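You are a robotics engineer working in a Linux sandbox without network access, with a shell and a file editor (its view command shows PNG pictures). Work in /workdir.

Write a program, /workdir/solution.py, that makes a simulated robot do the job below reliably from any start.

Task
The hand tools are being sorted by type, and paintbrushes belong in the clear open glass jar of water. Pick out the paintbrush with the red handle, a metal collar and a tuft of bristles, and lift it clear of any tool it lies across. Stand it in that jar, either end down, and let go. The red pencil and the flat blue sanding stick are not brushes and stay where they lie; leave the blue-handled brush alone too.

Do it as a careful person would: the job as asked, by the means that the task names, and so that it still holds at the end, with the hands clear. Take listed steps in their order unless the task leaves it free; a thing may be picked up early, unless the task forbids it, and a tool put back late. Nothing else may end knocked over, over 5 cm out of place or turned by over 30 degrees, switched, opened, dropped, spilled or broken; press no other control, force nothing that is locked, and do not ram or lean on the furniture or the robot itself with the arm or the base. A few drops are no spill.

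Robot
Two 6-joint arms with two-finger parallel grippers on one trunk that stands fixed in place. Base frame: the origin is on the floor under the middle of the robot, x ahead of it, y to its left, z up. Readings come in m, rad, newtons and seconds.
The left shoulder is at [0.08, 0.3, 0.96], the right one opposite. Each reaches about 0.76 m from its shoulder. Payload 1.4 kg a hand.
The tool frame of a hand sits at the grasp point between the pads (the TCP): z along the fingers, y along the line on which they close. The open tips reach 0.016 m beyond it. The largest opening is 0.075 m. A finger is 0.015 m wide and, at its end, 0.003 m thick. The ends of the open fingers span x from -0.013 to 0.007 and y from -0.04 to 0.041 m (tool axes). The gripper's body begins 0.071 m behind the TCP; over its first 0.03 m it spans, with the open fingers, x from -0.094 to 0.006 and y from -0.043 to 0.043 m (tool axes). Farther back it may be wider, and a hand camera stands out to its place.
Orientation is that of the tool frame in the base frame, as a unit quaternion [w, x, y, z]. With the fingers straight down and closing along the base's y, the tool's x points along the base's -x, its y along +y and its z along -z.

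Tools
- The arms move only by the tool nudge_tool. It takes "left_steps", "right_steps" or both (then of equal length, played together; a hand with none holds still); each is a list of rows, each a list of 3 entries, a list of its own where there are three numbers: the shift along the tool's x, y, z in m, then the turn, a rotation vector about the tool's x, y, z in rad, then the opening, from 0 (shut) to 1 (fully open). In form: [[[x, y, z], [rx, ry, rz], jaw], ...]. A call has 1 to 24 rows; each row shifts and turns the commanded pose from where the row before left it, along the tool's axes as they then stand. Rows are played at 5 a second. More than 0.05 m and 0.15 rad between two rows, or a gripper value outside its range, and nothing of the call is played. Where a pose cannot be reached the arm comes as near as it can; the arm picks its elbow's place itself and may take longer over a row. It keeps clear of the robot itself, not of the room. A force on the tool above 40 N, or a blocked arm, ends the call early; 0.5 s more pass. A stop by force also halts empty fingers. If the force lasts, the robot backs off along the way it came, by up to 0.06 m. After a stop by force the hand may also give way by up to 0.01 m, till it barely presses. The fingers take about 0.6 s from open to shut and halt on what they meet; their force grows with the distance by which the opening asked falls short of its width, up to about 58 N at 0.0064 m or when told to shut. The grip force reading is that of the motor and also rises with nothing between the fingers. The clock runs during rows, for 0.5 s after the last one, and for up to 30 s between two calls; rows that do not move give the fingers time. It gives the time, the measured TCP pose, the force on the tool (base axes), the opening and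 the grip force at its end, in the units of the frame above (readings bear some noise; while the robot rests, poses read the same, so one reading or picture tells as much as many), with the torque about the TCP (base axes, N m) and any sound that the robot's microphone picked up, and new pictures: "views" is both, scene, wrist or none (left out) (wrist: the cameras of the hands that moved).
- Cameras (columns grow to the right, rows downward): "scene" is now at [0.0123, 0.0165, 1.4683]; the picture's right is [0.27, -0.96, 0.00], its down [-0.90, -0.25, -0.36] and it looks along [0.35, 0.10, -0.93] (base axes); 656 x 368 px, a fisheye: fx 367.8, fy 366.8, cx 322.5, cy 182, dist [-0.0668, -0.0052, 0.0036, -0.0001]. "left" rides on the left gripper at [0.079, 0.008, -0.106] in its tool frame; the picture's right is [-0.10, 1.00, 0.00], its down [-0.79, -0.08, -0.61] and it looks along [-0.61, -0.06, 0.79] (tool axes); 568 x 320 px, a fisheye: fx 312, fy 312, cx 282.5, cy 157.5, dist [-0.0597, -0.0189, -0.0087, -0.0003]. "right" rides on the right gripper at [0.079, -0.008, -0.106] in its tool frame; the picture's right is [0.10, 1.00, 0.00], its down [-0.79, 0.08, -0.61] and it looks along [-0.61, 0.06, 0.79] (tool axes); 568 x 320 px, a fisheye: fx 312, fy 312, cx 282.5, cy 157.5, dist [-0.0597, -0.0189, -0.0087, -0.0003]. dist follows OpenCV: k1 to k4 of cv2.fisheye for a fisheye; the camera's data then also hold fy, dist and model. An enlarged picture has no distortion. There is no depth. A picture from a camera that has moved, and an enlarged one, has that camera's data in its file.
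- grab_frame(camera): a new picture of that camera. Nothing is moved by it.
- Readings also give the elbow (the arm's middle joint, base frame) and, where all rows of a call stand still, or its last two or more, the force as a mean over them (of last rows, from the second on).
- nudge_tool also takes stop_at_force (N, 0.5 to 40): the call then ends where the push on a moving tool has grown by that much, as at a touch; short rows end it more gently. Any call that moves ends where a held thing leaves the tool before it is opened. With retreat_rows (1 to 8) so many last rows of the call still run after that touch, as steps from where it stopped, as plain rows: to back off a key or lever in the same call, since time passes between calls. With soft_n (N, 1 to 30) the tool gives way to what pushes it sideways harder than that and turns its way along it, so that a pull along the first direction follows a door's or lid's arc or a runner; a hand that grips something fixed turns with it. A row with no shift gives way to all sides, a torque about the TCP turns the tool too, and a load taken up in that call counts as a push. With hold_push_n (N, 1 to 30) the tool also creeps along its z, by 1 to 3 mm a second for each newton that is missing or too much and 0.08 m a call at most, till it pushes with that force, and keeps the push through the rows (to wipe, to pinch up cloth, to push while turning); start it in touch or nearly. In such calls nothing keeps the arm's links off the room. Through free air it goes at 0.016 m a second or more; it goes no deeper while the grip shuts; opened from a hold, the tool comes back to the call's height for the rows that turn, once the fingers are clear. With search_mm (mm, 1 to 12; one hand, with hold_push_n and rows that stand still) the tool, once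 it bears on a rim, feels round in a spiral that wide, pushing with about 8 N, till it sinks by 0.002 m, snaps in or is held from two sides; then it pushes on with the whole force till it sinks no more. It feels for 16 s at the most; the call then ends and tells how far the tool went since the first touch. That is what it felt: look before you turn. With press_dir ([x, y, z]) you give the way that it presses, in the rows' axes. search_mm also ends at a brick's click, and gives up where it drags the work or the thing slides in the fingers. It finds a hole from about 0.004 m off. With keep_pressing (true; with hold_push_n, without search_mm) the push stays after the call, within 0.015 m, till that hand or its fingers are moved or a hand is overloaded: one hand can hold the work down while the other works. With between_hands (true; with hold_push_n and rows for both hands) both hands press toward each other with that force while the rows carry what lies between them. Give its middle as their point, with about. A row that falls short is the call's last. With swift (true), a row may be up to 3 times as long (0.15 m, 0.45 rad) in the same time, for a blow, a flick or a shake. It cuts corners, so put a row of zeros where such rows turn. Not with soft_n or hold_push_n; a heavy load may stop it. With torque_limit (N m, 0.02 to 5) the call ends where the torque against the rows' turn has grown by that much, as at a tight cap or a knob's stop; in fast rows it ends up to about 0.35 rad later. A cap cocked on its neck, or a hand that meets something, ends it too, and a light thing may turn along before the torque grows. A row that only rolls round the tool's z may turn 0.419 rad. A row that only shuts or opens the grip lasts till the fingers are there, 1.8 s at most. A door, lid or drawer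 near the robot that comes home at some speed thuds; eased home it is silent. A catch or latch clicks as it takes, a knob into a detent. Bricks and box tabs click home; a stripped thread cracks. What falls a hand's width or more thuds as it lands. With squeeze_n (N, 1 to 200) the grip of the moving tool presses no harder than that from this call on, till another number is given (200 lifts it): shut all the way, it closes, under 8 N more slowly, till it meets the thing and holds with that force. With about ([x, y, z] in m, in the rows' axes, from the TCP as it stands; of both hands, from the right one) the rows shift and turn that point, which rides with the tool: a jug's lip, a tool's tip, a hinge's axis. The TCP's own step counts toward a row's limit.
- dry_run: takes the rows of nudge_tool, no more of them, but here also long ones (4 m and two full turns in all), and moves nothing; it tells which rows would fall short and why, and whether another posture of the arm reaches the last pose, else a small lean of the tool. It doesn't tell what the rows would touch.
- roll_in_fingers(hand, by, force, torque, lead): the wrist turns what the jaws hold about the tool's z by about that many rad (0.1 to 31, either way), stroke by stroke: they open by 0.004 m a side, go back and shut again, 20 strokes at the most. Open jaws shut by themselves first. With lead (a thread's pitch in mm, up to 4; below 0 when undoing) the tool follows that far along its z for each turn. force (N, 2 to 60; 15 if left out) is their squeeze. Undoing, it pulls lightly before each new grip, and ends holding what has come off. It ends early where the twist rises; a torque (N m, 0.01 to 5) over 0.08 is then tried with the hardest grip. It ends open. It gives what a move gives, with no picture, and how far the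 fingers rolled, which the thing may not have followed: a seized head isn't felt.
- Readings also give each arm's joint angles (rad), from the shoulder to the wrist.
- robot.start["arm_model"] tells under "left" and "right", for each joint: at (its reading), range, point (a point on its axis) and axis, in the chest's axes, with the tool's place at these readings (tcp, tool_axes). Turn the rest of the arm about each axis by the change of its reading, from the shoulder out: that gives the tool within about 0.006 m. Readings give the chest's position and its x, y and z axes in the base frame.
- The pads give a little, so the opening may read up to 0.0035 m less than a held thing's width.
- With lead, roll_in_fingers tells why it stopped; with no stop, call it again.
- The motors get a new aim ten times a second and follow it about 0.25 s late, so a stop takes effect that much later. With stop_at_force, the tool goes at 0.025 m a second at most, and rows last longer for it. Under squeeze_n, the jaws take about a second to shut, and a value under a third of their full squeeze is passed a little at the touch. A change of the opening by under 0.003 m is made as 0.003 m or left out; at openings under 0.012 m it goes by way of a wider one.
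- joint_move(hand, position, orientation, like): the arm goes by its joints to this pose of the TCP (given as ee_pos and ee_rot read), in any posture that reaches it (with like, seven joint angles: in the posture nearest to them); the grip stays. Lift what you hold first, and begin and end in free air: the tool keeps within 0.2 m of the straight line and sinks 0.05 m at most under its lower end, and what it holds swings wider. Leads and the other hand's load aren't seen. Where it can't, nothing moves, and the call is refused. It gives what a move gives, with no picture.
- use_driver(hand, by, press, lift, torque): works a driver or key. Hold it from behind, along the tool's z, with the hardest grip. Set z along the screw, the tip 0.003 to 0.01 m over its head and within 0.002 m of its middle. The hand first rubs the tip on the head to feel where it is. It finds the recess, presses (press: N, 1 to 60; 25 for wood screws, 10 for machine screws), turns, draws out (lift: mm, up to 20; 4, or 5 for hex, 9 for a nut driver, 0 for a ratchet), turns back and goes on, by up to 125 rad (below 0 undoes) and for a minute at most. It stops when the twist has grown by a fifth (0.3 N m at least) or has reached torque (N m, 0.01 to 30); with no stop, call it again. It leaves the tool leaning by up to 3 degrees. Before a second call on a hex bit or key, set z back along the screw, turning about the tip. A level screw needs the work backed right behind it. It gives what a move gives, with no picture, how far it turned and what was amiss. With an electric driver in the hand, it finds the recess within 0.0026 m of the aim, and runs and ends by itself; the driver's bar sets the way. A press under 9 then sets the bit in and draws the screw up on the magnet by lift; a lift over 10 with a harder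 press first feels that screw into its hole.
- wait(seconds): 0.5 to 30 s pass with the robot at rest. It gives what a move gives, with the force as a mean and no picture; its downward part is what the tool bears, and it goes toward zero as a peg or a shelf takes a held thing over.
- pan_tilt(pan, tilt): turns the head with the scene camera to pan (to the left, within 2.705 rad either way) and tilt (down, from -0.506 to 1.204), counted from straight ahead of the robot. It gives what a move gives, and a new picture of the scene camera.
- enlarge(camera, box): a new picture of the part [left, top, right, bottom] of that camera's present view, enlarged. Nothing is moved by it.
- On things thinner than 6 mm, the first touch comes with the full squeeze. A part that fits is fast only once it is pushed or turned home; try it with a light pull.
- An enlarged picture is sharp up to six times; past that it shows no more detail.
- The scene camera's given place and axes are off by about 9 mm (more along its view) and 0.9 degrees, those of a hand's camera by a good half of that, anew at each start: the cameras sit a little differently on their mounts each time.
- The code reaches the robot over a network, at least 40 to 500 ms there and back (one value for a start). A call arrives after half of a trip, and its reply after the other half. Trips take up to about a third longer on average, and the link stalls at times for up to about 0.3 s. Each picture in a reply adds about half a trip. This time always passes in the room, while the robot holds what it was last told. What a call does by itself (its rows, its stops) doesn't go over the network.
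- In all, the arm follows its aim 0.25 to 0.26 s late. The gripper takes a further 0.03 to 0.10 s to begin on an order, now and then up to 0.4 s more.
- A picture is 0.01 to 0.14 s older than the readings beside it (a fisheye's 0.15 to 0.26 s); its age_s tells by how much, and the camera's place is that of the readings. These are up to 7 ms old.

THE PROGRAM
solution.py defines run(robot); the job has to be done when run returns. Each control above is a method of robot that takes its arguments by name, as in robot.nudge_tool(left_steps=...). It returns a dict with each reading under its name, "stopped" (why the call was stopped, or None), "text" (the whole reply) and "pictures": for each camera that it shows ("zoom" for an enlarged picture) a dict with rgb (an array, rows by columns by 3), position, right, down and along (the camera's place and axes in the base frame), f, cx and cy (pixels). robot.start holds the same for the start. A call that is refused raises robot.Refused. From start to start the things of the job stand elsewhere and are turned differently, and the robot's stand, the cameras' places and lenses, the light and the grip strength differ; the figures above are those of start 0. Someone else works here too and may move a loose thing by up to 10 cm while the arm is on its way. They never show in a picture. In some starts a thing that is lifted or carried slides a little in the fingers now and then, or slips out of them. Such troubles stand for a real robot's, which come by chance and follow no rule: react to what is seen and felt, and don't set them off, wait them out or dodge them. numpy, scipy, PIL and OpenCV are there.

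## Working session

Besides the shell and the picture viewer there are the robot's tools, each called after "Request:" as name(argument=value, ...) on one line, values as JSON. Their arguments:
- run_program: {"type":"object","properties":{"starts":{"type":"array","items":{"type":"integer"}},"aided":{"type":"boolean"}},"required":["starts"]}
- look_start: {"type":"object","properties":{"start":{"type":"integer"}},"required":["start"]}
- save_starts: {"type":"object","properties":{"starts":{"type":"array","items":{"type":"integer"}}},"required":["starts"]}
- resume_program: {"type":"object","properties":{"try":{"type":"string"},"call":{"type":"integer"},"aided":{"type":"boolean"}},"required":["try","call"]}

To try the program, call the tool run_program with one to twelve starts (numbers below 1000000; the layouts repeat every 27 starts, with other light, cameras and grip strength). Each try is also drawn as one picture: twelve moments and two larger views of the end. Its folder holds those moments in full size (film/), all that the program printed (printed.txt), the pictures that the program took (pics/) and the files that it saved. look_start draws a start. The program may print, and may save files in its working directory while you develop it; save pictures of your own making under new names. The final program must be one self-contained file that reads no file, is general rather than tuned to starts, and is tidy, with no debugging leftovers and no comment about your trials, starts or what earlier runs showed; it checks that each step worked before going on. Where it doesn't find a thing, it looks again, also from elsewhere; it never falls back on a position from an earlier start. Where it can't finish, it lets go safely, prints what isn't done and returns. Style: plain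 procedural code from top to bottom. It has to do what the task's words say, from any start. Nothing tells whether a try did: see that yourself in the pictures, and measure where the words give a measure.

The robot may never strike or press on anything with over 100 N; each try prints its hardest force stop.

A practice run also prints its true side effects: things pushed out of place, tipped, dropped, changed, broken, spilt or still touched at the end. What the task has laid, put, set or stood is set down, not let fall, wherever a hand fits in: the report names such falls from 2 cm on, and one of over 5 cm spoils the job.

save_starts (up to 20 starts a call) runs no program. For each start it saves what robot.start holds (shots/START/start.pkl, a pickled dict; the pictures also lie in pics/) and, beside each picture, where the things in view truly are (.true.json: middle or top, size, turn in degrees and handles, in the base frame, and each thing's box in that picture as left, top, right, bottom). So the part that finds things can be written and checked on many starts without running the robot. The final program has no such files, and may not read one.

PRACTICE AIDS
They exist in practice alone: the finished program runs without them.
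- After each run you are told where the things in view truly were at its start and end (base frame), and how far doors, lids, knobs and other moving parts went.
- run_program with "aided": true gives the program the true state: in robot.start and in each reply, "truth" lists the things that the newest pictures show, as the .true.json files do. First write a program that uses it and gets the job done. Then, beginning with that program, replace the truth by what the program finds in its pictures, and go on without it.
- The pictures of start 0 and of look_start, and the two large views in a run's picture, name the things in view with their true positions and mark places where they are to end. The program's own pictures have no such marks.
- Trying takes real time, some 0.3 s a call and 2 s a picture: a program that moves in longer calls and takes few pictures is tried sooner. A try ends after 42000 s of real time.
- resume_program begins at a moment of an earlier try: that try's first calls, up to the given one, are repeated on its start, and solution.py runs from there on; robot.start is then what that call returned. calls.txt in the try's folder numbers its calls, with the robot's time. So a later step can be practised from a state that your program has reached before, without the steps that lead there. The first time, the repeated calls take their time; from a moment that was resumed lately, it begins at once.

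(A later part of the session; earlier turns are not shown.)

```bash
cd /workdir; python3 -c "
import pickle, numpy as np, json
for i in range(27):
    s=pickle.load(open(f'shots/{i}/start.pkl','rb'))
    print(i, s.get('head pan, tilt'), s['left_ee_pos'], s['right_ee_pos'], s['chest position'])
    seen={}
    for c in ['scene','left','right']:
        t=json.load(open(f'shots/{i}/pics/000_{c}.true.json'))
        print('  ',c,t if c=='scene' else len(t))
"
```

```text
0 [0.274, 1.201] [0.3961, 0.3034, 0.8902] [0.3977, -0.2992, 0.8845] [-0.0, -0.0001, 0.96]
   scene {'time_s': 0.0, 'things': [{'name': 'red paintbrush', 'centre': [0.62, 0.098, 0.809], 'size': [0.174, 0.007, 0.007], 'yaw': -90.0, 'tilt': 1, 'foot_top_z': [0.804, 0.813], 'box': [326, 43, 396, 58]}, {'name': 'rinse jar', 'centre': [0.549, -0.056, 0.836], 'size': [0.066, 0.066, 0.072], 'yaw': 69.0, 'tilt': 0, 'foot_top_z': [0.8, 0.872], 'box': [405, 58, 443, 101]}, {'name': 'pencil', 'centre': [0.51, 0.12, 0.804], 'size': [0.172, 0.008, 0.008], 'yaw': -80.0, 'tilt': 0, 'foot_top_z': [0.8, 0.808], 'box': [303, 79, 381, 87]}, {'name': 'sanding stick', 'centre': [0.62, 0.1, 0.803], 'size': [0.14, 0.018, 0.006], 'yaw': -20.0, 'tilt': 0, 'foot_top_z': [0.8, 0.806], 'box': [341, 34, 380, 71]}]}
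   left 2
   right 2
1 [0.316, 1.173] [0.3935, 0.303, 0.8883] [0.3967, -0.2974, 0.8868] [0.0001, 0.0001, 0.96]
   scene {'time_s': 0.0, 'things': [{'name': 'red paintbrush', 'centre': [0.57, 0.098, 0.809], 'size': [0.174, 0.007, 0.007], 'yaw': -90.0, 'tilt': 1, 'foot_top_z': [0.804, 0.813], 'box': [332, 66, 404, 85]}, {'name': 'rinse jar', 'centre': [0.47, -0.061, 0.836], 'size': [0.066, 0.066, 0.072], 'yaw': -45.0, 'tilt': 0, 'foot_top_z': [0.8, 0.872], 'box': [410, 99, 450, 143]}, {'name': 'pencil', 'centre': [0.46, 0.12, 0.804], 'size': [0.172, 0.008, 0.008], 'yaw': -80.0, 'tilt': 0, 'foot_top_z': [0.8, 0.808], 'box': [306, 105, 387, 116]}, {'name': 'sanding stick', 'centre': [0.57, 0.1, 0.803], 'size': [0.14, 0.018, 0.006], 'yaw': -20.0, 'tilt': 0, 'foot_top_z': [0.8, 0.806], 'box': [346, 57, 388, 98]}, {'name': 'lilac tape piece', 'centre': [0.812, -0.281, 0.807], 'corners': [[0.836, -0.298, 0.806], [0.834, -0.262, 0.806], [0.79, -0.264, 0.813], [0.791, -0.3, 0.812]], 'top_z': 0.813, 'own_corners': [[0.79, -0.264, 0.813], [0.791, -0.3, 0.812], [0.836, -0.298, 0.806], [0.834, -0.262, 0.806]], 'lies_open': 1.0, 'box': [508, 52, 521, 63]}, {'name': 'lilac tape piece', 'centre': [0.813, -0.33, 0.807], 'corners': [[0.837, -0.314, 0.806], [0.793, -0.31, 0.812], [0.79, -0.346, 0.813], [0.835, -0.35, 0.806]], 'top_z': 0.813, 'own_corners': [[0.793, -0.31, 0.812], [0.79, -0.346, 0.813], [0.835, -0.35, 0.806], [0.837, -0.314, 0.806]], 'lies_open': 1.0, 'box': [523, 58, 535, 69]}, {'name': 'lilac tape piece', 'centre': [0.811, -0.378, 0.807], 'corners': [[0.835, -0.395, 0.806], [0.833, -0.359, 0.806], [0.789, -0.361, 0.813], [0.79, -0.397, 0.813]], 'top_z': 0.813, 'own_corners': [[0.789, -0.361, 0.813], [0.79, -0.397, 0.813], [0.835, -0.395, 0.806], [0.833, -0.359, 0.806]], 'lies_open':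 1.0, 'box': [537, 64, 548, 76]}]}
   left 2
   right 2
2 [0.525, 0.899] [0.3967, 0.3002, 0.8846] [0.3963, -0.3026, 0.8841] [-0.0, -0.0, 0.9602]
   scene {'time_s': 0.0, 'things': [{'name': 'red paintbrush', 'centre': [0.62, 0.148, 0.809], 'size': [0.174, 0.007, 0.007], 'yaw': -90.0, 'tilt': 1, 'foot_top_z': [0.804, 0.813], 'box': [375, 161, 438, 187]}, {'name': 'rinse jar', 'centre': [0.675, -0.086, 0.836], 'size': [0.066, 0.066, 0.072], 'yaw': 140.0, 'tilt': 0, 'foot_top_z': [0.8, 0.872], 'box': [484, 168, 516, 206]}, {'name': 'pencil', 'centre': [0.51, 0.17, 0.804], 'size': [0.172, 0.008, 0.008], 'yaw': -80.0, 'tilt': 0, 'foot_top_z': [0.8, 0.808], 'box': [344, 192, 417, 215]}, {'name': 'sanding stick', 'centre': [0.62, 0.15, 0.803], 'size': [0.14, 0.018, 0.006], 'yaw': -20.0, 'tilt': 0, 'foot_top_z': [0.8, 0.806], 'box': [383, 158, 424, 192]}]}
   left 2
   right 2
3 [-0.206, 0.695] [0.3976, 0.3004, 0.8849] [0.397, -0.3004, 0.8845] [0.0, 0.0001, 0.96]
   scene {'time_s': 0.0, 'things': [{'name': 'red paintbrush', 'centre': [0.62, 0.098, 0.809], 'size': [0.174, 0.007, 0.007], 'yaw': -90.0, 'tilt': 1, 'foot_top_z': [0.804, 0.813], 'box': [196, 250, 267, 266]}, {'name': 'rinse jar', 'centre': [0.506, -0.091, 0.836], 'size': [0.066, 0.066, 0.072], 'yaw': 151.0, 'tilt': 0, 'foot_top_z': [0.8, 0.872], 'box': [300, 258, 332, 298]}, {'name': 'pencil', 'centre': [0.51, 0.12, 0.804], 'size': [0.172, 0.008, 0.008], 'yaw': -80.0, 'tilt': 0, 'foot_top_z': [0.8, 0.808], 'box': [187, 282, 262, 313]}, {'name': 'sanding stick', 'centre': [0.62, 0.1, 0.803], 'size': [0.14, 0.018, 0.006], 'yaw': -20.0, 'tilt': 0, 'foot_top_z': [0.8, 0.806], 'box': [217, 237, 244, 285]}]}
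   left 2
   right 2
4 [0.651, 1.126] [0.3985, 0.2969, 0.8853] [0.3983, -0.2993, 0.8843] [0.0, -0.0001, 0.9601]
   scene {'time_s': 0.0, 'things': [{'name': 'red paintbrush', 'centre': [0.62, 0.148, 0.809], 'size': [0.174, 0.007, 0.007], 'yaw': -90.0, 'tilt': 1, 'foot_top_z': [0.804, 0.813], 'box': [410, 80, 468, 116]}, {'name': 'rinse jar', 'centre': [0.481, -0.055, 0.836], 'size': [0.066, 0.066, 0.072], 'yaw': 163.0, 'tilt': 0, 'foot_top_z': [0.8, 0.872], 'box': [474, 156, 511, 197]}, {'name': 'pencil', 'centre': [0.51, 0.17, 0.804], 'size': [0.172, 0.008, 0.008], 'yaw': -80.0, 'tilt': 0, 'foot_top_z': [0.8, 0.808], 'box': [375, 105, 444, 137]}, {'name': 'sanding stick', 'centre': [0.62, 0.15, 0.803], 'size': [0.14, 0.018, 0.006], 'yaw': -20.0, 'tilt': 0, 'foot_top_z': [0.8, 0.806], 'box': [414, 83, 460, 114]}]}
   left 2
   right 2
5 [0.026, 0.869] [0.3971, 0.2986, 0.8849] [0.3976, -0.2996, 0.8842] [0.0, -0.0001, 0.9601]
   scene {'time_s': 0.0, 'things': [{'name': 'red paintbrush', 'centre': [0.62, 0.148, 0.809], 'size': [0.174, 0.007, 0.007], 'yaw': -90.0, 'tilt': 1, 'foot_top_z': [0.804, 0.813], 'box': [231, 179, 298, 182]}, {'name': 'rinse jar', 'centre': [0.589, -0.162, 0.836], 'size': [0.066, 0.066, 0.072], 'yaw': -14.0, 'tilt': 0, 'foot_top_z': [0.8, 0.872], 'box': [378, 166, 409, 205]}, {'name': 'pencil', 'centre': [0.51, 0.17, 0.804], 'size': [0.172, 0.008, 0.008], 'yaw': -80.0, 'tilt': 0, 'foot_top_z': [0.8, 0.808], 'box': [213, 212, 288, 223]}, {'name': 'sanding stick', 'centre': [0.62, 0.15, 0.803], 'size': [0.14, 0.018, 0.006], 'yaw': -20.0, 'tilt': 0, 'foot_top_z': [0.8, 0.806], 'box': [248, 161, 280, 203]}]}
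   left 2
   right 2
6 [-0.049, 0.663] [0.397, 0.3028, 0.885] [0.3961, -0.2974, 0.8841] [0.0001, 0.0001, 0.96]
   scene {'time_s': 0.0, 'things': [{'name': 'red paintbrush', 'centre': [0.57, 0.098, 0.809], 'size': [0.174, 0.007, 0.007], 'yaw': -90.0, 'tilt': 1, 'foot_top_z': [0.804, 0.813], 'box': [229, 277, 302, 284]}, {'name': 'rinse jar', 'centre': [0.553, -0.217, 0.836], 'size': [0.066, 0.066, 0.072], 'yaw': 176.0, 'tilt': 0, 'foot_top_z': [0.8, 0.872], 'box': [385, 254, 417, 296]}, {'name': 'pencil', 'centre': [0.46, 0.12, 0.804], 'size': [0.172, 0.008, 0.008], 'yaw': -80.0, 'tilt': 0, 'foot_top_z': [0.8, 0.808], 'box': [213, 311, 292, 330]}, {'name': 'sanding stick', 'centre': [0.57, 0.1, 0.803], 'size': [0.14, 0.018, 0.006], 'yaw': -20.0, 'tilt': 0, 'foot_top_z': [0.8, 0.806], 'box': [246, 258, 280, 308]}, {'name': 'lilac tape piece', 'centre': [0.812, -0.281, 0.807], 'corners': [[0.836, -0.298, 0.806], [0.834, -0.262, 0.806], [0.79, -0.264, 0.813], [0.791, -0.3, 0.812]], 'top_z': 0.813, 'own_corners': [[0.79, -0.264, 0.813], [0.791, -0.3, 0.812], [0.836, -0.298, 0.806], [0.834, -0.262, 0.806]], 'lies_open': 1.0}, {'name': 'lilac tape piece', 'centre': [0.813, -0.33, 0.807], 'corners': [[0.837, -0.314, 0.806], [0.793, -0.31, 0.812], [0.79, -0.346, 0.813], [0.835, -0.35, 0.806]], 'top_z': 0.813, 'own_corners': [[0.793, -0.31, 0.812], [0.79, -0.346, 0.813], [0.835, -0.35, 0.806], [0.837, -0.314, 0.806]], 'lies_open': 1.0}, {'name': 'lilac tape piece', 'centre': [0.811, -0.378, 0.807], 'corners': [[0.835, -0.395, 0.806], [0.833, -0.359, 0.806], [0.789, -0.361, 0.813], [0.79, -0.397, 0.813]], 'top_z': 0.813, 'own_corners': [[0.789, -0.361, 0.813], [0.79, -0.397, 0.813], [0.835, -0.395, 0.806], [0.833, -0.359, 0.806]], 'lies_open': 1.0}]}
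   left 2
   right 2
7 [0.328, 0.845] [0.3995, 0.2999, 0.8855] [0.3982, -0.2986, 0.8848] [0.0, 0.0, 0.9599]
   scene {'time_s': 0.0, 'things': [{'name': 'red paintbrush', 'centre': [0.62, 0.148, 0.809], 'size': [0.174, 0.007, 0.007], 'yaw': -90.0, 'tilt': 1, 'foot_top_z': [0.804, 0.813], 'box': [327, 187, 395, 205]}, {'name': 'rinse jar', 'centre': [0.508, 0.01, 0.836], 'size': [0.066, 0.066, 0.072], 'yaw': -3.0, 'tilt': 0, 'foot_top_z': [0.8, 0.872], 'box': [392, 220, 427, 263]}, {'name': 'pencil', 'centre': [0.51, 0.17, 0.804], 'size': [0.172, 0.008, 0.008], 'yaw': -80.0, 'tilt': 0, 'foot_top_z': [0.8, 0.808], 'box': [301, 224, 378, 236]}, {'name': 'sanding stick', 'centre': [0.62, 0.15, 0.803], 'size': [0.14, 0.018, 0.006], 'yaw': -20.0, 'tilt': 0, 'foot_top_z': [0.8, 0.806], 'box': [340, 179, 379, 218]}]}
   left 2
   right 2
8 [-0.225, 1.201] [0.3973, 0.2992, 0.8852] [0.3962, -0.2999, 0.8842] [-0.0001, 0.0001, 0.9599]
   scene {'time_s': 0.0, 'things': [{'name': 'red paintbrush', 'centre': [0.57, 0.148, 0.809], 'size': [0.174, 0.007, 0.007], 'yaw': -90.0, 'tilt': 1, 'foot_top_z': [0.804, 0.813], 'box': [169, 74, 239, 93]}, {'name': 'rinse jar', 'centre': [0.551, -0.137, 0.836], 'size': [0.066, 0.066, 0.072], 'yaw': -157.0, 'tilt': 0, 'foot_top_z': [0.8, 0.872], 'box': [308, 36, 338, 76]}, {'name': 'pencil', 'centre': [0.46, 0.17, 0.804], 'size': [0.172, 0.008, 0.008], 'yaw': -80.0, 'tilt': 0, 'foot_top_z': [0.8, 0.808], 'box': [163, 110, 234, 141]}, {'name': 'sanding stick', 'centre': [0.57, 0.15, 0.803], 'size': [0.14, 0.018, 0.006], 'yaw': -20.0, 'tilt': 0, 'foot_top_z': [0.8, 0.806], 'box': [191, 61, 215, 110]}, {'name': 'lilac tape piece', 'centre': [0.811, -0.328, 0.807], 'corners': [[0.835, -0.345, 0.806], [0.833, -0.309, 0.806], [0.789, -0.311, 0.813], [0.79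, -0.347, 0.813]], 'top_z': 0.813, 'own_corners': [[0.789, -0.311, 0.813], [0.79, -0.347, 0.813], [0.835, -0.345, 0.806], [0.833, -0.309, 0.806]], 'lies_open': 1.0}, {'name': 'lilac tape piece', 'centre': [0.813, -0.28, 0.807], 'corners': [[0.837, -0.264, 0.806], [0.793, -0.26, 0.812], [0.79, -0.296, 0.813], [0.835, -0.3, 0.806]], 'top_z': 0.813, 'own_corners': [[0.793, -0.26, 0.812], [0.79, -0.296, 0.813], [0.835, -0.3, 0.806], [0.837, -0.264, 0.806]], 'lies_open': 1.0, 'box': [344, -13, 359, -4]}, {'name': 'lilac tape piece', 'centre': [0.812, -0.231, 0.807], 'corners': [[0.836, -0.248, 0.806], [0.834, -0.212, 0.806], [0.79, -0.214, 0.813], [0.791, -0.25, 0.812]], 'top_z': 0.813, 'own_corners': [[0.79, -0.214, 0.813], [0.791, -0.25, 0.812], [0.836, -0.248, 0.806], [0.834, -0.212, 0.806]], 'lies_open': 1.0}]}
   left 2
   right 2
9 [-0.208, 1.187] [0.3978, 0.2995, 0.8855] [0.394, -0.298, 0.8845] [-0.0, -0.0, 0.9598]
   scene {'time_s': 0.0, 'things': [{'name': 'red paintbrush', 'centre': [0.57, 0.098, 0.809], 'size': [0.174, 0.007, 0.007], 'yaw': -90.0, 'tilt': 1, 'foot_top_z': [0.804, 0.813], 'box': [192, 71, 263, 88]}, {'name': 'rinse jar', 'centre': [0.474, -0.151, 0.836], 'size': [0.066, 0.066, 0.072], 'yaw': -132.0, 'tilt': 0, 'foot_top_z': [0.8, 0.872], 'box': [326, 63, 358, 105]}, {'name': 'pencil', 'centre': [0.46, 0.12, 0.804], 'size': [0.172, 0.008, 0.008], 'yaw': -80.0, 'tilt': 0, 'foot_top_z': [0.8, 0.808], 'box': [184, 107, 257, 136]}, {'name': 'sanding stick', 'centre': [0.57, 0.1, 0.803], 'size': [0.14, 0.018, 0.006], 'yaw': -20.0, 'tilt': 0, 'foot_top_z': [0.8, 0.806], 'box': [214, 58, 238, 106]}, {'name': 'lilac tape piece', 'centre': [0.812, -0.281, 0.807], 'corners': [[0.836, -0.298, 0.806], [0.834, -0.262, 0.806], [0.79, -0.264, 0.813], [0.791, -0.3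, 0.812]], 'top_z': 0.813, 'own_corners': [[0.79, -0.264, 0.813], [0.791, -0.3, 0.812], [0.836, -0.298, 0.806], [0.834, -0.262, 0.806]], 'lies_open': 1.0}, {'name': 'lilac tape piece', 'centre': [0.813, -0.33, 0.807], 'corners': [[0.837, -0.314, 0.806], [0.793, -0.31, 0.812], [0.79, -0.346, 0.813], [0.835, -0.35, 0.806]], 'top_z': 0.813, 'own_corners': [[0.793, -0.31, 0.812], [0.79, -0.346, 0.813], [0.835, -0.35, 0.806], [0.837, -0.314, 0.806]], 'lies_open': 1.0}, {'name': 'lilac tape piece', 'centre': [0.811, -0.378, 0.807], 'corners': [[0.835, -0.395, 0.806], [0.833, -0.359, 0.806], [0.789, -0.361, 0.813], [0.79, -0.397, 0.813]], 'top_z': 0.813, 'own_corners': [[0.789, -0.361, 0.813], [0.79, -0.397, 0.813], [0.835, -0.395, 0.806], [0.833, -0.359, 0.806]], 'lies_open': 1.0}]}
   left 2
   right 2
10 [0.483, 0.789] [0.3986, 0.301, 0.8854] [0.3965, -0.3004, 0.8842] [-0.0, 0.0, 0.96]
   scene {'time_s': 0.0, 'things': [{'name': 'red paintbrush', 'centre': [0.62, 0.098, 0.809], 'size': [0.174, 0.007, 0.007], 'yaw': -90.0, 'tilt': 1, 'foot_top_z': [0.804, 0.813], 'box': [381, 209, 446, 235]}, {'name': 'rinse jar', 'centre': [0.536, -0.093, 0.836], 'size': [0.066, 0.066, 0.072], 'yaw': -90.0, 'tilt': 0, 'foot_top_z': [0.8, 0.872], 'box': [462, 248, 501, 290]}, {'name': 'pencil', 'centre': [0.51, 0.12, 0.804], 'size': [0.172, 0.008, 0.008], 'yaw': -80.0, 'tilt': 0, 'foot_top_z': [0.8, 0.808], 'box': [353, 242, 426, 264]}, {'name': 'sanding stick', 'centre': [0.62, 0.1, 0.803], 'size': [0.14, 0.018, 0.006], 'yaw': -20.0, 'tilt': 0, 'foot_top_z': [0.8, 0.806], 'box': [391, 206, 432, 241]}]}
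   left 2
   right 2
11 [-0.22, 0.831] [0.4011, 0.2975, 0.89] [0.3976, -0.2977, 0.8844] [-0.0002, 0.0, 0.96]
   scene {'time_s': 0.0, 'things': [{'name': 'red paintbrush', 'centre': [0.62, 0.098, 0.809], 'size': [0.174, 0.007, 0.007], 'yaw': -90.0, 'tilt': 1, 'foot_top_z': [0.804, 0.813], 'box': [194, 194, 262, 210]}, {'name': 'rinse jar', 'centre': [0.618, -0.084, 0.836], 'size': [0.066, 0.066, 0.072], 'yaw': -36.0, 'tilt': 0, 'foot_top_z': [0.8, 0.872], 'box': [285, 162, 314, 202]}, {'name': 'pencil', 'centre': [0.51, 0.12, 0.804], 'size': [0.172, 0.008, 0.008], 'yaw': -80.0, 'tilt': 0, 'foot_top_z': [0.8, 0.808], 'box': [185, 228, 259, 257]}, {'name': 'sanding stick', 'centre': [0.62, 0.1, 0.803], 'size': [0.14, 0.018, 0.006], 'yaw': -20.0, 'tilt': 0, 'foot_top_z': [0.8, 0.806], 'box': [215, 182, 239, 228]}]}
   left 2
   right 2
12 [-0.45, 1.201] [0.3982, 0.3026, 0.892] [0.3995, -0.3002, 0.8885] [-0.0001, -0.0, 0.9601]
   scene {'time_s': 0.0, 'things': [{'name': 'red paintbrush', 'centre': [0.57, 0.098, 0.809], 'size': [0.174, 0.007, 0.007], 'yaw': -90.0, 'tilt': 1, 'foot_top_z': [0.804, 0.813], 'box': [140, 89, 203, 121]}, {'name': 'rinse jar', 'centre': [0.466, -0.135, 0.836], 'size': [0.066, 0.066, 0.072], 'yaw': 166.0, 'tilt': 0, 'foot_top_z': [0.8, 0.872], 'box': [260, 67, 294, 110]}, {'name': 'pencil', 'centre': [0.46, 0.12, 0.804], 'size': [0.172, 0.008, 0.008], 'yaw': -80.0, 'tilt': 0, 'foot_top_z': [0.8, 0.808], 'box': [143, 124, 208, 169]}, {'name': 'sanding stick', 'centre': [0.57, 0.1, 0.803], 'size': [0.14, 0.018, 0.006], 'yaw': -20.0, 'tilt': 0, 'foot_top_z': [0.8, 0.806], 'box': [166, 81, 180, 132]}, {'name': 'lilac tape piece', 'centre': [0.812, -0.281, 0.807], 'corners': [[0.836, -0.298, 0.806], [0.834, -0.262, 0.806], [0.79, -0.264, 0.813], [0.791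, -0.3, 0.812]], 'top_z': 0.813, 'own_corners': [[0.79, -0.264, 0.813], [0.791, -0.3, 0.812], [0.836, -0.298, 0.806], [0.834, -0.262, 0.806]], 'lies_open': 1.0}, {'name': 'lilac tape piece', 'centre': [0.813, -0.33, 0.807], 'corners': [[0.837, -0.314, 0.806], [0.793, -0.31, 0.812], [0.79, -0.346, 0.813], [0.835, -0.35, 0.806]], 'top_z': 0.813, 'own_corners': [[0.793, -0.31, 0.812], [0.79, -0.346, 0.813], [0.835, -0.35, 0.806], [0.837, -0.314, 0.806]], 'lies_open': 1.0}, {'name': 'lilac tape piece', 'centre': [0.811, -0.378, 0.807], 'corners': [[0.835, -0.395, 0.806], [0.833, -0.359, 0.806], [0.789, -0.361, 0.813], [0.79, -0.397, 0.813]], 'top_z': 0.813, 'own_corners': [[0.789, -0.361, 0.813], [0.79, -0.397, 0.813], [0.835, -0.395, 0.806], [0.833, -0.359, 0.806]], 'lies_open': 1.0}]}
< truncated lines 51-58 >
..., -0.31, 0.812], [0.79, -0.346, 0.813], [0.835, -0.35, 0.806]], 'top_z': 0.813, 'own_corners': [[0.793, -0.31, 0.812], [0.79, -0.346, 0.813], [0.835, -0.35, 0.806], [0.837, -0.314, 0.806]], 'lies_open': 1.0, 'box': [507, 45, 521, 59]}, {'name': 'lilac tape piece', 'centre': [0.811, -0.378, 0.807], 'corners': [[0.835, -0.395, 0.806], [0.833, -0.359, 0.806], [0.789, -0.361, 0.813], [0.79, -0.397, 0.813]], 'top_z': 0.813, 'own_corners': [[0.789, -0.361, 0.813], [0.79, -0.397, 0.813], [0.835, -0.395, 0.806], [0.833, -0.359, 0.806]], 'lies_open': 1.0, 'box': [522, 52, 534, 63]}]}
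   left 2
   right 2
15 [0.454, 1.119] [0.3984, 0.2973, 0.8851] [0.398, -0.2992, 0.8831] [0.0001, -0.0001, 0.9599]
   scene {'time_s': 0.0, 'things': [{'name': 'red paintbrush', 'centre': [0.62, 0.148, 0.809], 'size': [0.174, 0.007, 0.007], 'yaw': -90.0, 'tilt': 1, 'foot_top_z': [0.804, 0.813], 'box': [357, 72, 421, 96]}, {'name': 'rinse jar', 'centre': [0.628, -0.044, 0.836], 'size': [0.066, 0.066, 0.072], 'yaw': 12.0, 'tilt': 0, 'foot_top_z': [0.8, 0.872], 'box': [446, 84, 481, 124]}, {'name': 'pencil', 'centre': [0.51, 0.17, 0.804], 'size': [0.172, 0.008, 0.008], 'yaw': -80.0, 'tilt': 0, 'foot_top_z': [0.8, 0.808], 'box': [327, 103, 399, 121]}, {'name': 'sanding stick', 'centre': [0.62, 0.15, 0.803], 'size': [0.14, 0.018, 0.006], 'yaw': -20.0, 'tilt': 0, 'foot_top_z': [0.8, 0.806], 'box': [366, 68, 408, 103]}]}
   left 2
   right 2
16 [0.272, 1.201] [0.3968, 0.2973, 0.8852] [0.3982, -0.2998, 0.8846] [-0.0, 0.0, 0.96]
   scene {'time_s': 0.0, 'things': [{'name': 'red paintbrush', 'centre': [0.62, 0.098, 0.809], 'size': [0.174, 0.007, 0.007], 'yaw': -90.0, 'tilt': 1, 'foot_top_z': [0.804, 0.813], 'box': [322, 38, 390, 52]}, {'name': 'rinse jar', 'centre': [0.521, -0.148, 0.836], 'size': [0.066, 0.066, 0.072], 'yaw': 0.0, 'tilt': 0, 'foot_top_z': [0.8, 0.872], 'box': [435, 71, 475, 116]}, {'name': 'pencil', 'centre': [0.51, 0.12, 0.804], 'size': [0.172, 0.008, 0.008], 'yaw': -80.0, 'tilt': 0, 'foot_top_z': [0.8, 0.808], 'box': [299, 73, 376, 81]}, {'name': 'sanding stick', 'centre': [0.62, 0.1, 0.803], 'size': [0.14, 0.018, 0.006], 'yaw': -20.0, 'tilt': 0, 'foot_top_z': [0.8, 0.806], 'box': [336, 27, 374, 65]}]}
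   left 2
   right 2
17 [-0.597, 1.201] [0.3986, 0.2996, 0.885] [0.3978, -0.3004, 0.8847] [-0.0001, 0.0, 0.9601]
   scene {'time_s': 0.0, 'things': [{'name': 'red paintbrush', 'centre': [0.57, 0.048, 0.809], 'size': [0.174, 0.007, 0.007], 'yaw': -90.0, 'tilt': 1, 'foot_top_z': [0.804, 0.813], 'box': [134, 94, 193, 134]}, {'name': 'rinse jar', 'centre': [0.525, -0.174, 0.836], 'size': [0.066, 0.066, 0.072], 'yaw': 27.0, 'tilt': 0, 'foot_top_z': [0.8, 0.872], 'box': [232, 50, 267, 92]}, {'name': 'pencil', 'centre': [0.46, 0.07, 0.804], 'size': [0.172, 0.008, 0.008], 'yaw': -80.0, 'tilt': 0, 'foot_top_z': [0.8, 0.808], 'box': [143, 128, 203, 181]}, {'name': 'sanding stick', 'centre': [0.57, 0.05, 0.803], 'size': [0.14, 0.018, 0.006], 'yaw': -20.0, 'tilt': 0, 'foot_top_z': [0.8, 0.806], 'box': [156, 92, 171, 143]}, {'name': 'lilac tape piece', 'centre': [0.812, -0.331, 0.807], 'corners': [[0.836, -0.348, 0.806], [0.834, -0.312, 0.806], [0.79, -0.314, 0.813], [0.791, -0.35, 0.812]], 'top_z': 0.813, 'own_corners': [[0.79, -0.314, 0.813], [0.791, -0.35, 0.812], [0.836, -0.348, 0.806], [0.834, -0.312, 0.806]], 'lies_open': 1.0}, {'name': 'lilac tape piece', 'centre': [0.813, -0.38, 0.807], 'corners': [[0.837, -0.364, 0.806], [0.793, -0.36, 0.812], [0.79, -0.396, 0.813], [0.835, -0.4, 0.806]], 'top_z': 0.813, 'own_corners': [[0.793, -0.36, 0.812], [0.79, -0.396, 0.813], [0.835, -0.4, 0.806], [0.837, -0.364, 0.806]], 'lies_open': 1.0}, {'name': 'lilac tape piece', 'centre': [0.811, -0.428, 0.807], 'corners': [[0.835, -0.445, 0.806], [0.833, -0.409, 0.806], [0.789, -0.411, 0.813], [0.79, -0.447, 0.813]], 'top_z': 0.813, 'own_corners': [[0.789, -0.411, 0.813], [0.79, -0.447, 0.813], [0.835, -0.445, 0.806], [0.833, -0.409, 0.806]], 'lies_open': 1.0}, {'name': 'white dish', 'centre':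 [0.755, 0.55, 0.812], 'size': [0.1, 0.098, 0.025], 'yaw': -90.0, 'tilt': 0, 'foot_top_z': [0.8, 0.825], 'box': [12, 179, 18, 184]}]}
   left 2
   right 2
18 [0.347, 0.911] [0.3965, 0.3, 0.8854] [0.3986, -0.2996, 0.8845] [0.0, -0.0001, 0.96]
   scene {'time_s': 0.0, 'things': [{'name': 'red paintbrush', 'centre': [0.62, 0.098, 0.809], 'size': [0.174, 0.007, 0.007], 'yaw': -90.0, 'tilt': 1, 'foot_top_z': [0.804, 0.813], 'box': [344, 156, 409, 172]}, {'name': 'rinse jar', 'centre': [0.586, -0.053, 0.836], 'size': [0.066, 0.066, 0.072], 'yaw': 107.0, 'tilt': 0, 'foot_top_z': [0.8, 0.872], 'box': [420, 163, 453, 203]}, {'name': 'pencil', 'centre': [0.51, 0.12, 0.804], 'size': [0.172, 0.008, 0.008], 'yaw': -80.0, 'tilt': 0, 'foot_top_z': [0.8, 0.808], 'box': [318, 192, 394, 203]}, {'name': 'sanding stick', 'centre': [0.62, 0.1, 0.803], 'size': [0.14, 0.018, 0.006], 'yaw': -20.0, 'tilt': 0, 'foot_top_z': [0.8, 0.806], 'box': [355, 148, 394, 185]}]}
   left 2
   right 2
19 [0.271, 0.803] [0.3956, 0.3001, 0.8882] [0.3983, -0.303, 0.8843] [0.0001, 0.0001, 0.96]
   scene {'time_s': 0.0, 'things': [{'name': 'red paintbrush', 'centre': [0.57, 0.148, 0.809], 'size': [0.174, 0.007, 0.007], 'yaw': -90.0, 'tilt': 1, 'foot_top_z': [0.804, 0.813], 'box': [296, 208, 365, 224]}, {'name': 'rinse jar', 'centre': [0.56, -0.011, 0.836], 'size': [0.066, 0.066, 0.072], 'yaw': -16.0, 'tilt': 0, 'foot_top_z': [0.8, 0.872], 'box': [380, 206, 414, 248]}, {'name': 'pencil', 'centre': [0.46, 0.17, 0.804], 'size': [0.172, 0.008, 0.008], 'yaw': -80.0, 'tilt': 0, 'foot_top_z': [0.8, 0.808], 'box': [271, 246, 347, 258]}, {'name': 'sanding stick', 'centre': [0.57, 0.15, 0.803], 'size': [0.14, 0.018, 0.006], 'yaw': -20.0, 'tilt': 0, 'foot_top_z': [0.8, 0.806], 'box': [309, 198, 349, 239]}, {'name': 'lilac tape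 piece', 'centre': [0.811, -0.328, 0.807], 'corners': [[0.835, -0.345, 0.806], [0.833, -0.309, 0.806], [0.789, -0.311, 0.813], [0.79, -0.347, 0.813]], 'top_z': 0.813, 'own_corners': [[0.789, -0.311, 0.813], [0.79, -0.347, 0.813], [0.835, -0.345, 0.806], [0.833, -0.309, 0.806]], 'lies_open': 1.0}, {'name': 'lilac tape piece', 'centre': [0.813, -0.28, 0.807], 'corners': [[0.837, -0.264, 0.806], [0.793, -0.26, 0.812], [0.79, -0.296, 0.813], [0.835, -0.3, 0.806]], 'top_z': 0.813, 'own_corners': [[0.793, -0.26, 0.812], [0.79, -0.296, 0.813], [0.835, -0.3, 0.806], [0.837, -0.264, 0.806]], 'lies_open': 1.0}, {'name': 'lilac tape piece', 'centre': [0.812, -0.231, 0.807], 'corners': [[0.836, -0.248, 0.806], [0.834, -0.212, 0.806], [0.79, -0.214, 0.813], [0.791, -0.25, 0.812]], 'top_z': 0.813, 'own_corners': [[0.79, -0.214, 0.813], [0.791, -0.25, 0.812], [0.836, -0.248, 0.806], [0.834, -0.212, 0.806]], 'lies_open': 1.0}]}
   left 2
   right 2
20 [-0.201, 0.71] [0.3983, 0.2967, 0.8857] [0.3987, -0.2994, 0.8844] [0.0001, -0.0, 0.9602]
   scene {'time_s': 0.0, 'things': [{'name': 'red paintbrush', 'centre': [0.62, 0.148, 0.809], 'size': [0.174, 0.007, 0.007], 'yaw': -90.0, 'tilt': 1, 'foot_top_z': [0.804, 0.813], 'box': [180, 250, 248, 267]}, {'name': 'rinse jar', 'centre': [0.523, -0.125, 0.836], 'size': [0.066, 0.066, 0.072], 'yaw': 42.0, 'tilt': 0, 'foot_top_z': [0.8, 0.872], 'box': [316, 247, 345, 287]}, {'name': 'pencil', 'centre': [0.51, 0.17, 0.804], 'size': [0.172, 0.008, 0.008], 'yaw': -80.0, 'tilt': 0, 'foot_top_z': [0.8, 0.808], 'box': [169, 282, 243, 314]}, {'name': 'sanding stick', 'centre': [0.62, 0.15, 0.803], 'size': [0.14, 0.018, 0.006], 'yaw': -20.0, 'tilt': 0, 'foot_top_z': [0.8, 0.806], 'box': [198, 238, 227, 285]}]}
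   left 2
   right 2
21 [-0.283, 1.096] [0.4008, 0.3009, 0.8922] [0.3989, -0.3, 0.8847] [0.0002, 0.0, 0.9602]
   scene {'time_s': 0.0, 'things': [{'name': 'red paintbrush', 'centre': [0.62, 0.098, 0.809], 'size': [0.174, 0.007, 0.007], 'yaw': -90.0, 'tilt': 1, 'foot_top_z': [0.804, 0.813], 'box': [177, 100, 240, 118]}, {'name': 'rinse jar', 'centre': [0.526, -0.171, 0.836], 'size': [0.066, 0.066, 0.072], 'yaw': 4.0, 'tilt': 0, 'foot_top_z': [0.8, 0.872], 'box': [309, 85, 340, 125]}, {'name': 'pencil', 'centre': [0.51, 0.12, 0.804], 'size': [0.172, 0.008, 0.008], 'yaw': -80.0, 'tilt': 0, 'foot_top_z': [0.8, 0.808], 'box': [171, 134, 238, 165]}, {'name': 'sanding stick', 'centre': [0.62, 0.1, 0.803], 'size': [0.14, 0.018, 0.006], 'yaw': -20.0, 'tilt': 0, 'foot_top_z': [0.8, 0.806], 'box': [197, 88, 217, 136]}]}
   left 2
   right 2
22 [-0.234, 0.922] [0.3928, 0.2977, 0.8891] [0.399, -0.2977, 0.8847] [-0.0, -0.0001, 0.9601]
   scene {'time_s': 0.0, 'things': [{'name': 'red paintbrush', 'centre': [0.62, 0.098, 0.809], 'size': [0.174, 0.007, 0.007], 'yaw': -90.0, 'tilt': 1, 'foot_top_z': [0.804, 0.813], 'box': [183, 167, 251, 184]}, {'name': 'rinse jar', 'centre': [0.625, -0.192, 0.836], 'size': [0.066, 0.066, 0.072], 'yaw': -148.0, 'tilt': 0, 'foot_top_z': [0.8, 0.872], 'box': [319, 125, 345, 162]}, {'name': 'pencil', 'centre': [0.51, 0.12, 0.804], 'size': [0.172, 0.008, 0.008], 'yaw': -80.0, 'tilt': 0, 'foot_top_z': [0.8, 0.808], 'box': [177, 202, 249, 232]}, {'name': 'sanding stick', 'centre': [0.62, 0.1, 0.803], 'size': [0.14, 0.018, 0.006], 'yaw': -20.0, 'tilt': 0, 'foot_top_z': [0.8, 0.806], 'box': [206, 155, 228, 203]}]}
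   left 2
   right 2
23 [-0.454, 0.696] [0.3973, 0.2998, 0.8854] [0.3979, -0.3006, 0.8845] [0.0001, -0.0, 0.9599]
   scene {'time_s': 0.0, 'things': [{'name': 'red paintbrush', 'centre': [0.62, 0.098, 0.809], 'size': [0.174, 0.007, 0.007], 'yaw': -90.0, 'tilt': 1, 'foot_top_z': [0.804, 0.813], 'box': [140, 264, 206, 295]}, {'name': 'rinse jar', 'centre': [0.5, -0.055, 0.836], 'size': [0.066, 0.066, 0.072], 'yaw': -17.0, 'tilt': 0, 'foot_top_z': [0.8, 0.872], 'box': [225, 272, 259, 314]}, {'name': 'pencil', 'centre': [0.51, 0.12, 0.804], 'size': [0.172, 0.008, 0.008], 'yaw': -80.0, 'tilt': 0, 'foot_top_z': [0.8, 0.808], 'box': [137, 295, 210, 342]}, {'name': 'sanding stick', 'centre': [0.62, 0.1, 0.803], 'size': [0.14, 0.018, 0.006], 'yaw': -20.0, 'tilt': 0, 'foot_top_z': [0.8, 0.806], 'box': [161, 257, 184, 306]}]}
   left 2
   right 2
24 [-0.407, 1.108] [0.3974, 0.2974, 0.8853] [0.3969, -0.2994, 0.8843] [-0.0, 0.0001, 0.9601]
   scene {'time_s': 0.0, 'things': [{'name': 'red paintbrush', 'centre': [0.62, 0.148, 0.809], 'size': [0.174, 0.007, 0.007], 'yaw': -90.0, 'tilt': 1, 'foot_top_z': [0.804, 0.813], 'box': [127, 109, 187, 136]}, {'name': 'rinse jar', 'centre': [0.616, -0.04, 0.836], 'size': [0.066, 0.066, 0.072], 'yaw': 74.0, 'tilt': 0, 'foot_top_z': [0.8, 0.872], 'box': [206, 68, 241, 108]}, {'name': 'pencil', 'centre': [0.51, 0.17, 0.804], 'size': [0.172, 0.008, 0.008], 'yaw': -80.0, 'tilt': 0, 'foot_top_z': [0.8, 0.808], 'box': [127, 142, 188, 181]}, {'name': 'sanding stick', 'centre': [0.62, 0.15, 0.803], 'size': [0.14, 0.018, 0.006], 'yaw': -20.0, 'tilt': 0, 'foot_top_z': [0.8, 0.806], 'box': [149, 101, 165, 148]}]}
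   left 2
   right 2
25 [-0.555, 0.976] [0.3982, 0.2997, 0.8856] [0.3978, -0.3, 0.8843] [-0.0001, -0.0001, 0.9601]
   scene {'time_s': 0.0, 'things': [{'name': 'red paintbrush', 'centre': [0.57, 0.098, 0.809], 'size': [0.174, 0.007, 0.007], 'yaw': -90.0, 'tilt': 1, 'foot_top_z': [0.804, 0.813], 'box': [116, 185, 177, 222]}, {'name': 'rinse jar', 'centre': [0.489, -0.172, 0.836], 'size': [0.066, 0.066, 0.072], 'yaw': 176.0, 'tilt': 0, 'foot_top_z': [0.8, 0.872], 'box': [242, 145, 275, 189]}, {'name': 'pencil', 'centre': [0.46, 0.12, 0.804], 'size': [0.172, 0.008, 0.008], 'yaw': -80.0, 'tilt': 0, 'foot_top_z': [0.8, 0.808], 'box': [120, 219, 185, 274]}, {'name': 'sanding stick', 'centre': [0.57, 0.1, 0.803], 'size': [0.14, 0.018, 0.006], 'yaw': -20.0, 'tilt': 0, 'foot_top_z': [0.8, 0.806], 'box': [140, 178, 152, 232]}, {'name': 'lilac tape piece', 'centre': [0.812, -0.281, 0.807], 'corners': [[0.836, -0.298, 0.806], [0.834, -0.262, 0.806], [0.79, -0.264, 0.813], [0.791, -0.3, 0.812]], 'top_z': 0.813, 'own_corners': [[0.79, -0.264, 0.813], [0.791, -0.3, 0.812], [0.836, -0.298, 0.806], [0.834, -0.262, 0.806]], 'lies_open': 1.0}, {'name': 'lilac tape piece', 'centre': [0.813, -0.33, 0.807], 'corners': [[0.837, -0.314, 0.806], [0.793, -0.31, 0.812], [0.79, -0.346, 0.813], [0.835, -0.35, 0.806]], 'top_z': 0.813, 'own_corners': [[0.793, -0.31, 0.812], [0.79, -0.346, 0.813], [0.835, -0.35, 0.806], [0.837, -0.314, 0.806]], 'lies_open': 1.0}, {'name': 'lilac tape piece', 'centre': [0.811, -0.378, 0.807], 'corners': [[0.835, -0.395, 0.806], [0.833, -0.359, 0.806], [0.789, -0.361, 0.813], [0.79, -0.397, 0.813]], 'top_z': 0.813, 'own_corners': [[0.789, -0.361, 0.813], [0.79, -0.397, 0.813], [0.835, -0.395, 0.806], [0.833, -0.359, 0.806]], 'lies_open': 1.0}]}
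   left 2
   right 2
26 [-0.236, 1.201] [0.3969, 0.3027, 0.8853] [0.398, -0.3008, 0.8844] [-0.0001, -0.0, 0.9601]
   scene {'time_s': 0.0, 'things': [{'name': 'red paintbrush', 'centre': [0.57, 0.148, 0.809], 'size': [0.174, 0.007, 0.007], 'yaw': -90.0, 'tilt': 1, 'foot_top_z': [0.804, 0.813], 'box': [159, 74, 228, 95]}, {'name': 'rinse jar', 'centre': [0.506, -0.183, 0.836], 'size': [0.066, 0.066, 0.072], 'yaw': 138.0, 'tilt': 0, 'foot_top_z': [0.8, 0.872], 'box': [326, 46, 358, 88]}, {'name': 'pencil', 'centre': [0.46, 0.17, 0.804], 'size': [0.172, 0.008, 0.008], 'yaw': -80.0, 'tilt': 0, 'foot_top_z': [0.8, 0.808], 'box': [151, 112, 224, 143]}, {'name': 'sanding stick', 'centre': [0.57, 0.15, 0.803], 'size': [0.14, 0.018, 0.006], 'yaw': -20.0, 'tilt': 0, 'foot_top_z': [0.8, 0.806], 'box': [180, 62, 205, 112]}, {'name': 'lilac tape piece', 'centre': [0.811, -0.328, 0.807], 'corners': [[0.835, -0.345, 0.806], [0.833, -0.309, 0.806], [0.789, -0.311, 0.813], [0.79, -0.347, 0.813]], 'top_z': 0.813, 'own_corners': [[0.789, -0.311, 0.813], [0.79, -0.347, 0.813], [0.835, -0.345, 0.806], [0.833, -0.309, 0.806]], 'lies_open': 1.0}, {'name': 'lilac tape piece', 'centre': [0.813, -0.28, 0.807], 'corners': [[0.837, -0.264, 0.806], [0.793, -0.26, 0.812], [0.79, -0.296, 0.813], [0.835, -0.3, 0.806]], 'top_z': 0.813, 'own_corners': [[0.793, -0.26, 0.812], [0.79, -0.296, 0.813], [0.835, -0.3, 0.806], [0.837, -0.264, 0.806]], 'lies_open': 1.0, 'box': [337, -15, 353, -7]}, {'name': 'lilac tape piece', 'centre': [0.812, -0.231, 0.807], 'corners': [[0.836, -0.248, 0.806], [0.834, -0.212, 0.806], [0.79, -0.214, 0.813], [0.791, -0.25, 0.812]], 'top_z': 0.813, 'own_corners': [[0.79, -0.214, 0.813], [0.791, -0.25, 0.812], [0.836, -0.248, 0.806], [0.834, -0.212, 0.806]], 'lies_open': 1.0}]}
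   left 2
   right 2
```

```bash
cd /workdir; python3 -c "
import pickle, numpy as np, json
for i in range(27):
    seen={}
    for c in ['scene','left','right']:
        t=json.load(open(f'shots/{i}/pics/000_{c}.true.json'))
        for th in t['things']: seen[th['name']]=th
    print(i, *[ (k, v['centre'], v.get('yaw')) for k,v in seen.items() if 'lilac' not in k and 'pencil' not in k and 'sand' not in k])
import cv2
ims=[pickle.load(open(f'shots/{i}/start.pkl','rb'))['pictures']['scene']['rgb'] for i in [2,3,5,6,20,23]]
m=np.vstack([np.hstack(ims[i:i+2]) for i in (0,2,4)])
cv2.imwrite('m.png',m[...,::-1])
"
```

```text
0 ('red paintbrush', [0.62, 0.098, 0.809], -90.0) ('rinse jar', [0.549, -0.056, 0.836], 69.0)
1 ('red paintbrush', [0.57, 0.098, 0.809], -90.0) ('rinse jar', [0.47, -0.061, 0.836], -45.0)
2 ('red paintbrush', [0.62, 0.148, 0.809], -90.0) ('rinse jar', [0.675, -0.086, 0.836], 140.0)
3 ('red paintbrush', [0.62, 0.098, 0.809], -90.0) ('rinse jar', [0.506, -0.091, 0.836], 151.0)
4 ('red paintbrush', [0.62, 0.148, 0.809], -90.0) ('rinse jar', [0.481, -0.055, 0.836], 163.0)
5 ('red paintbrush', [0.62, 0.148, 0.809], -90.0) ('rinse jar', [0.589, -0.162, 0.836], -14.0)
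6 ('red paintbrush', [0.57, 0.098, 0.809], -90.0) ('rinse jar', [0.553, -0.217, 0.836], 176.0)
7 ('red paintbrush', [0.62, 0.148, 0.809], -90.0) ('rinse jar', [0.508, 0.01, 0.836], -3.0)
8 ('red paintbrush', [0.57, 0.148, 0.809], -90.0) ('rinse jar', [0.551, -0.137, 0.836], -157.0)
9 ('red paintbrush', [0.57, 0.098, 0.809], -90.0) ('rinse jar', [0.474, -0.151, 0.836], -132.0)
10 ('red paintbrush', [0.62, 0.098, 0.809], -90.0) ('rinse jar', [0.536, -0.093, 0.836], -90.0)
11 ('red paintbrush', [0.62, 0.098, 0.809], -90.0) ('rinse jar', [0.618, -0.084, 0.836], -36.0)
12 ('red paintbrush', [0.57, 0.098, 0.809], -90.0) ('rinse jar', [0.466, -0.135, 0.836], 166.0)
13 ('red paintbrush', [0.62, 0.098, 0.809], -90.0) ('rinse jar', [0.685, -0.021, 0.836], -43.0)
14 ('red paintbrush', [0.57, 0.098, 0.809], -90.0) ('rinse jar', [0.594, -0.176, 0.836], -103.0)
15 ('red paintbrush', [0.62, 0.148, 0.809], -90.0) ('rinse jar', [0.628, -0.044, 0.836], 12.0)
16 ('red paintbrush', [0.62, 0.098, 0.809], -90.0) ('rinse jar', [0.521, -0.148, 0.836], 0.0)
17 ('red paintbrush', [0.57, 0.048, 0.809], -90.0) ('rinse jar', [0.525, -0.174, 0.836], 27.0) ('white dish', [0.755, 0.55, 0.812], -90.0)
18 ('red paintbrush', [0.62, 0.098, 0.809], -90.0) ('rinse jar', [0.586, -0.053, 0.836], 107.0)
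19 ('red paintbrush', [0.57, 0.148, 0.809], -90.0) ('rinse jar', [0.56, -0.011, 0.836], -16.0)
20 ('red paintbrush', [0.62, 0.148, 0.809], -90.0) ('rinse jar', [0.523, -0.125, 0.836], 42.0)
21 ('red paintbrush', [0.62, 0.098, 0.809], -90.0) ('rinse jar', [0.526, -0.171, 0.836], 4.0)
22 ('red paintbrush', [0.62, 0.098, 0.809], -90.0) ('rinse jar', [0.625, -0.192, 0.836], -148.0)
23 ('red paintbrush', [0.62, 0.098, 0.809], -90.0) ('rinse jar', [0.5, -0.055, 0.836], -17.0)
24 ('red paintbrush', [0.62, 0.148, 0.809], -90.0) ('rinse jar', [0.616, -0.04, 0.836], 74.0)
25 ('red paintbrush', [0.57, 0.098, 0.809], -90.0) ('rinse jar', [0.489, -0.172, 0.836], 176.0)
26 ('red paintbrush', [0.57, 0.148, 0.809], -90.0) ('rinse jar', [0.506, -0.183, 0.836], 138.0)
```

View /workdir/m.png

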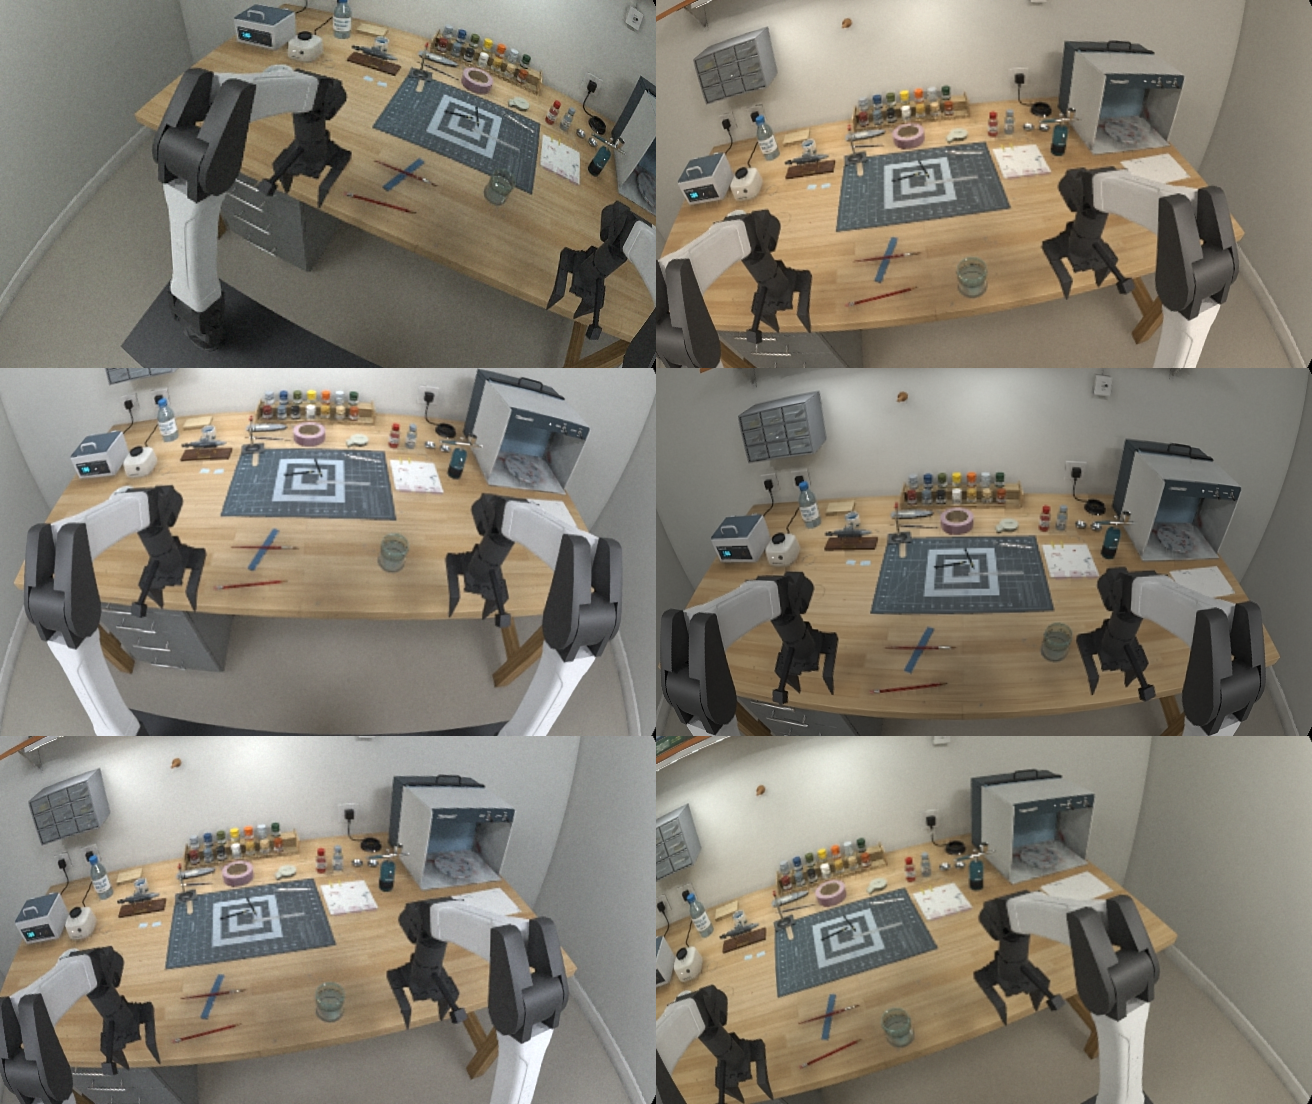

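```bash
cd /workdir; cat > solution.py <<'EOF'
import numpy as np, cv2, pickle
def project(p, P):
    d = np.asarray(P) - p['position']
    x, y, z = d @ p['right'], d @ p['down'], d @ p['along']
    r = np.hypot(x, y); th = np.arctan2(r, z)
    k = p['dist']; td = th*(1+k[0]*th**2+k[1]*th**4+k[2]*th**6+k[3]*th**8)
    return p['cx']+p['f']*td*x/r, p['cy']+p['fy']*td*y/r
def run(robot):
    r = robot.pan_tilt(pan=0.0, tilt=0.85)
    print(r['text'])
    print(r['truth'])
    p = r['pictures']['scene']
    things = r['truth']
    if isinstance(things, dict): things = things.get('things', things)
    for t in things:
        if t['name'] in ('red paintbrush','rinse jar','pencil'):
            u,v = project(p, t['centre'])
            z = robot.enlarge(camera='scene', box=[int(u-55),int(v-31),int(u+55),int(v+31)])
            print(z['text'])
            print({k:(v if k!='rgb' else v.shape) for k,v in z['pictures']['zoom'].items()})
    z = robot.enlarge(camera='scene', box=[200,60,460,280])
    print({k:(v if k!='rgb' else v.shape) for k,v in z['pictures']['zoom'].items()})
    z = robot.enlarge(camera='scene', box=[240,40,400,140])
    print({k:(v if k!='rgb' else v.shape) for k,v in z['pictures']['zoom'].items()})
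EOF
```

```text
(no output)
```

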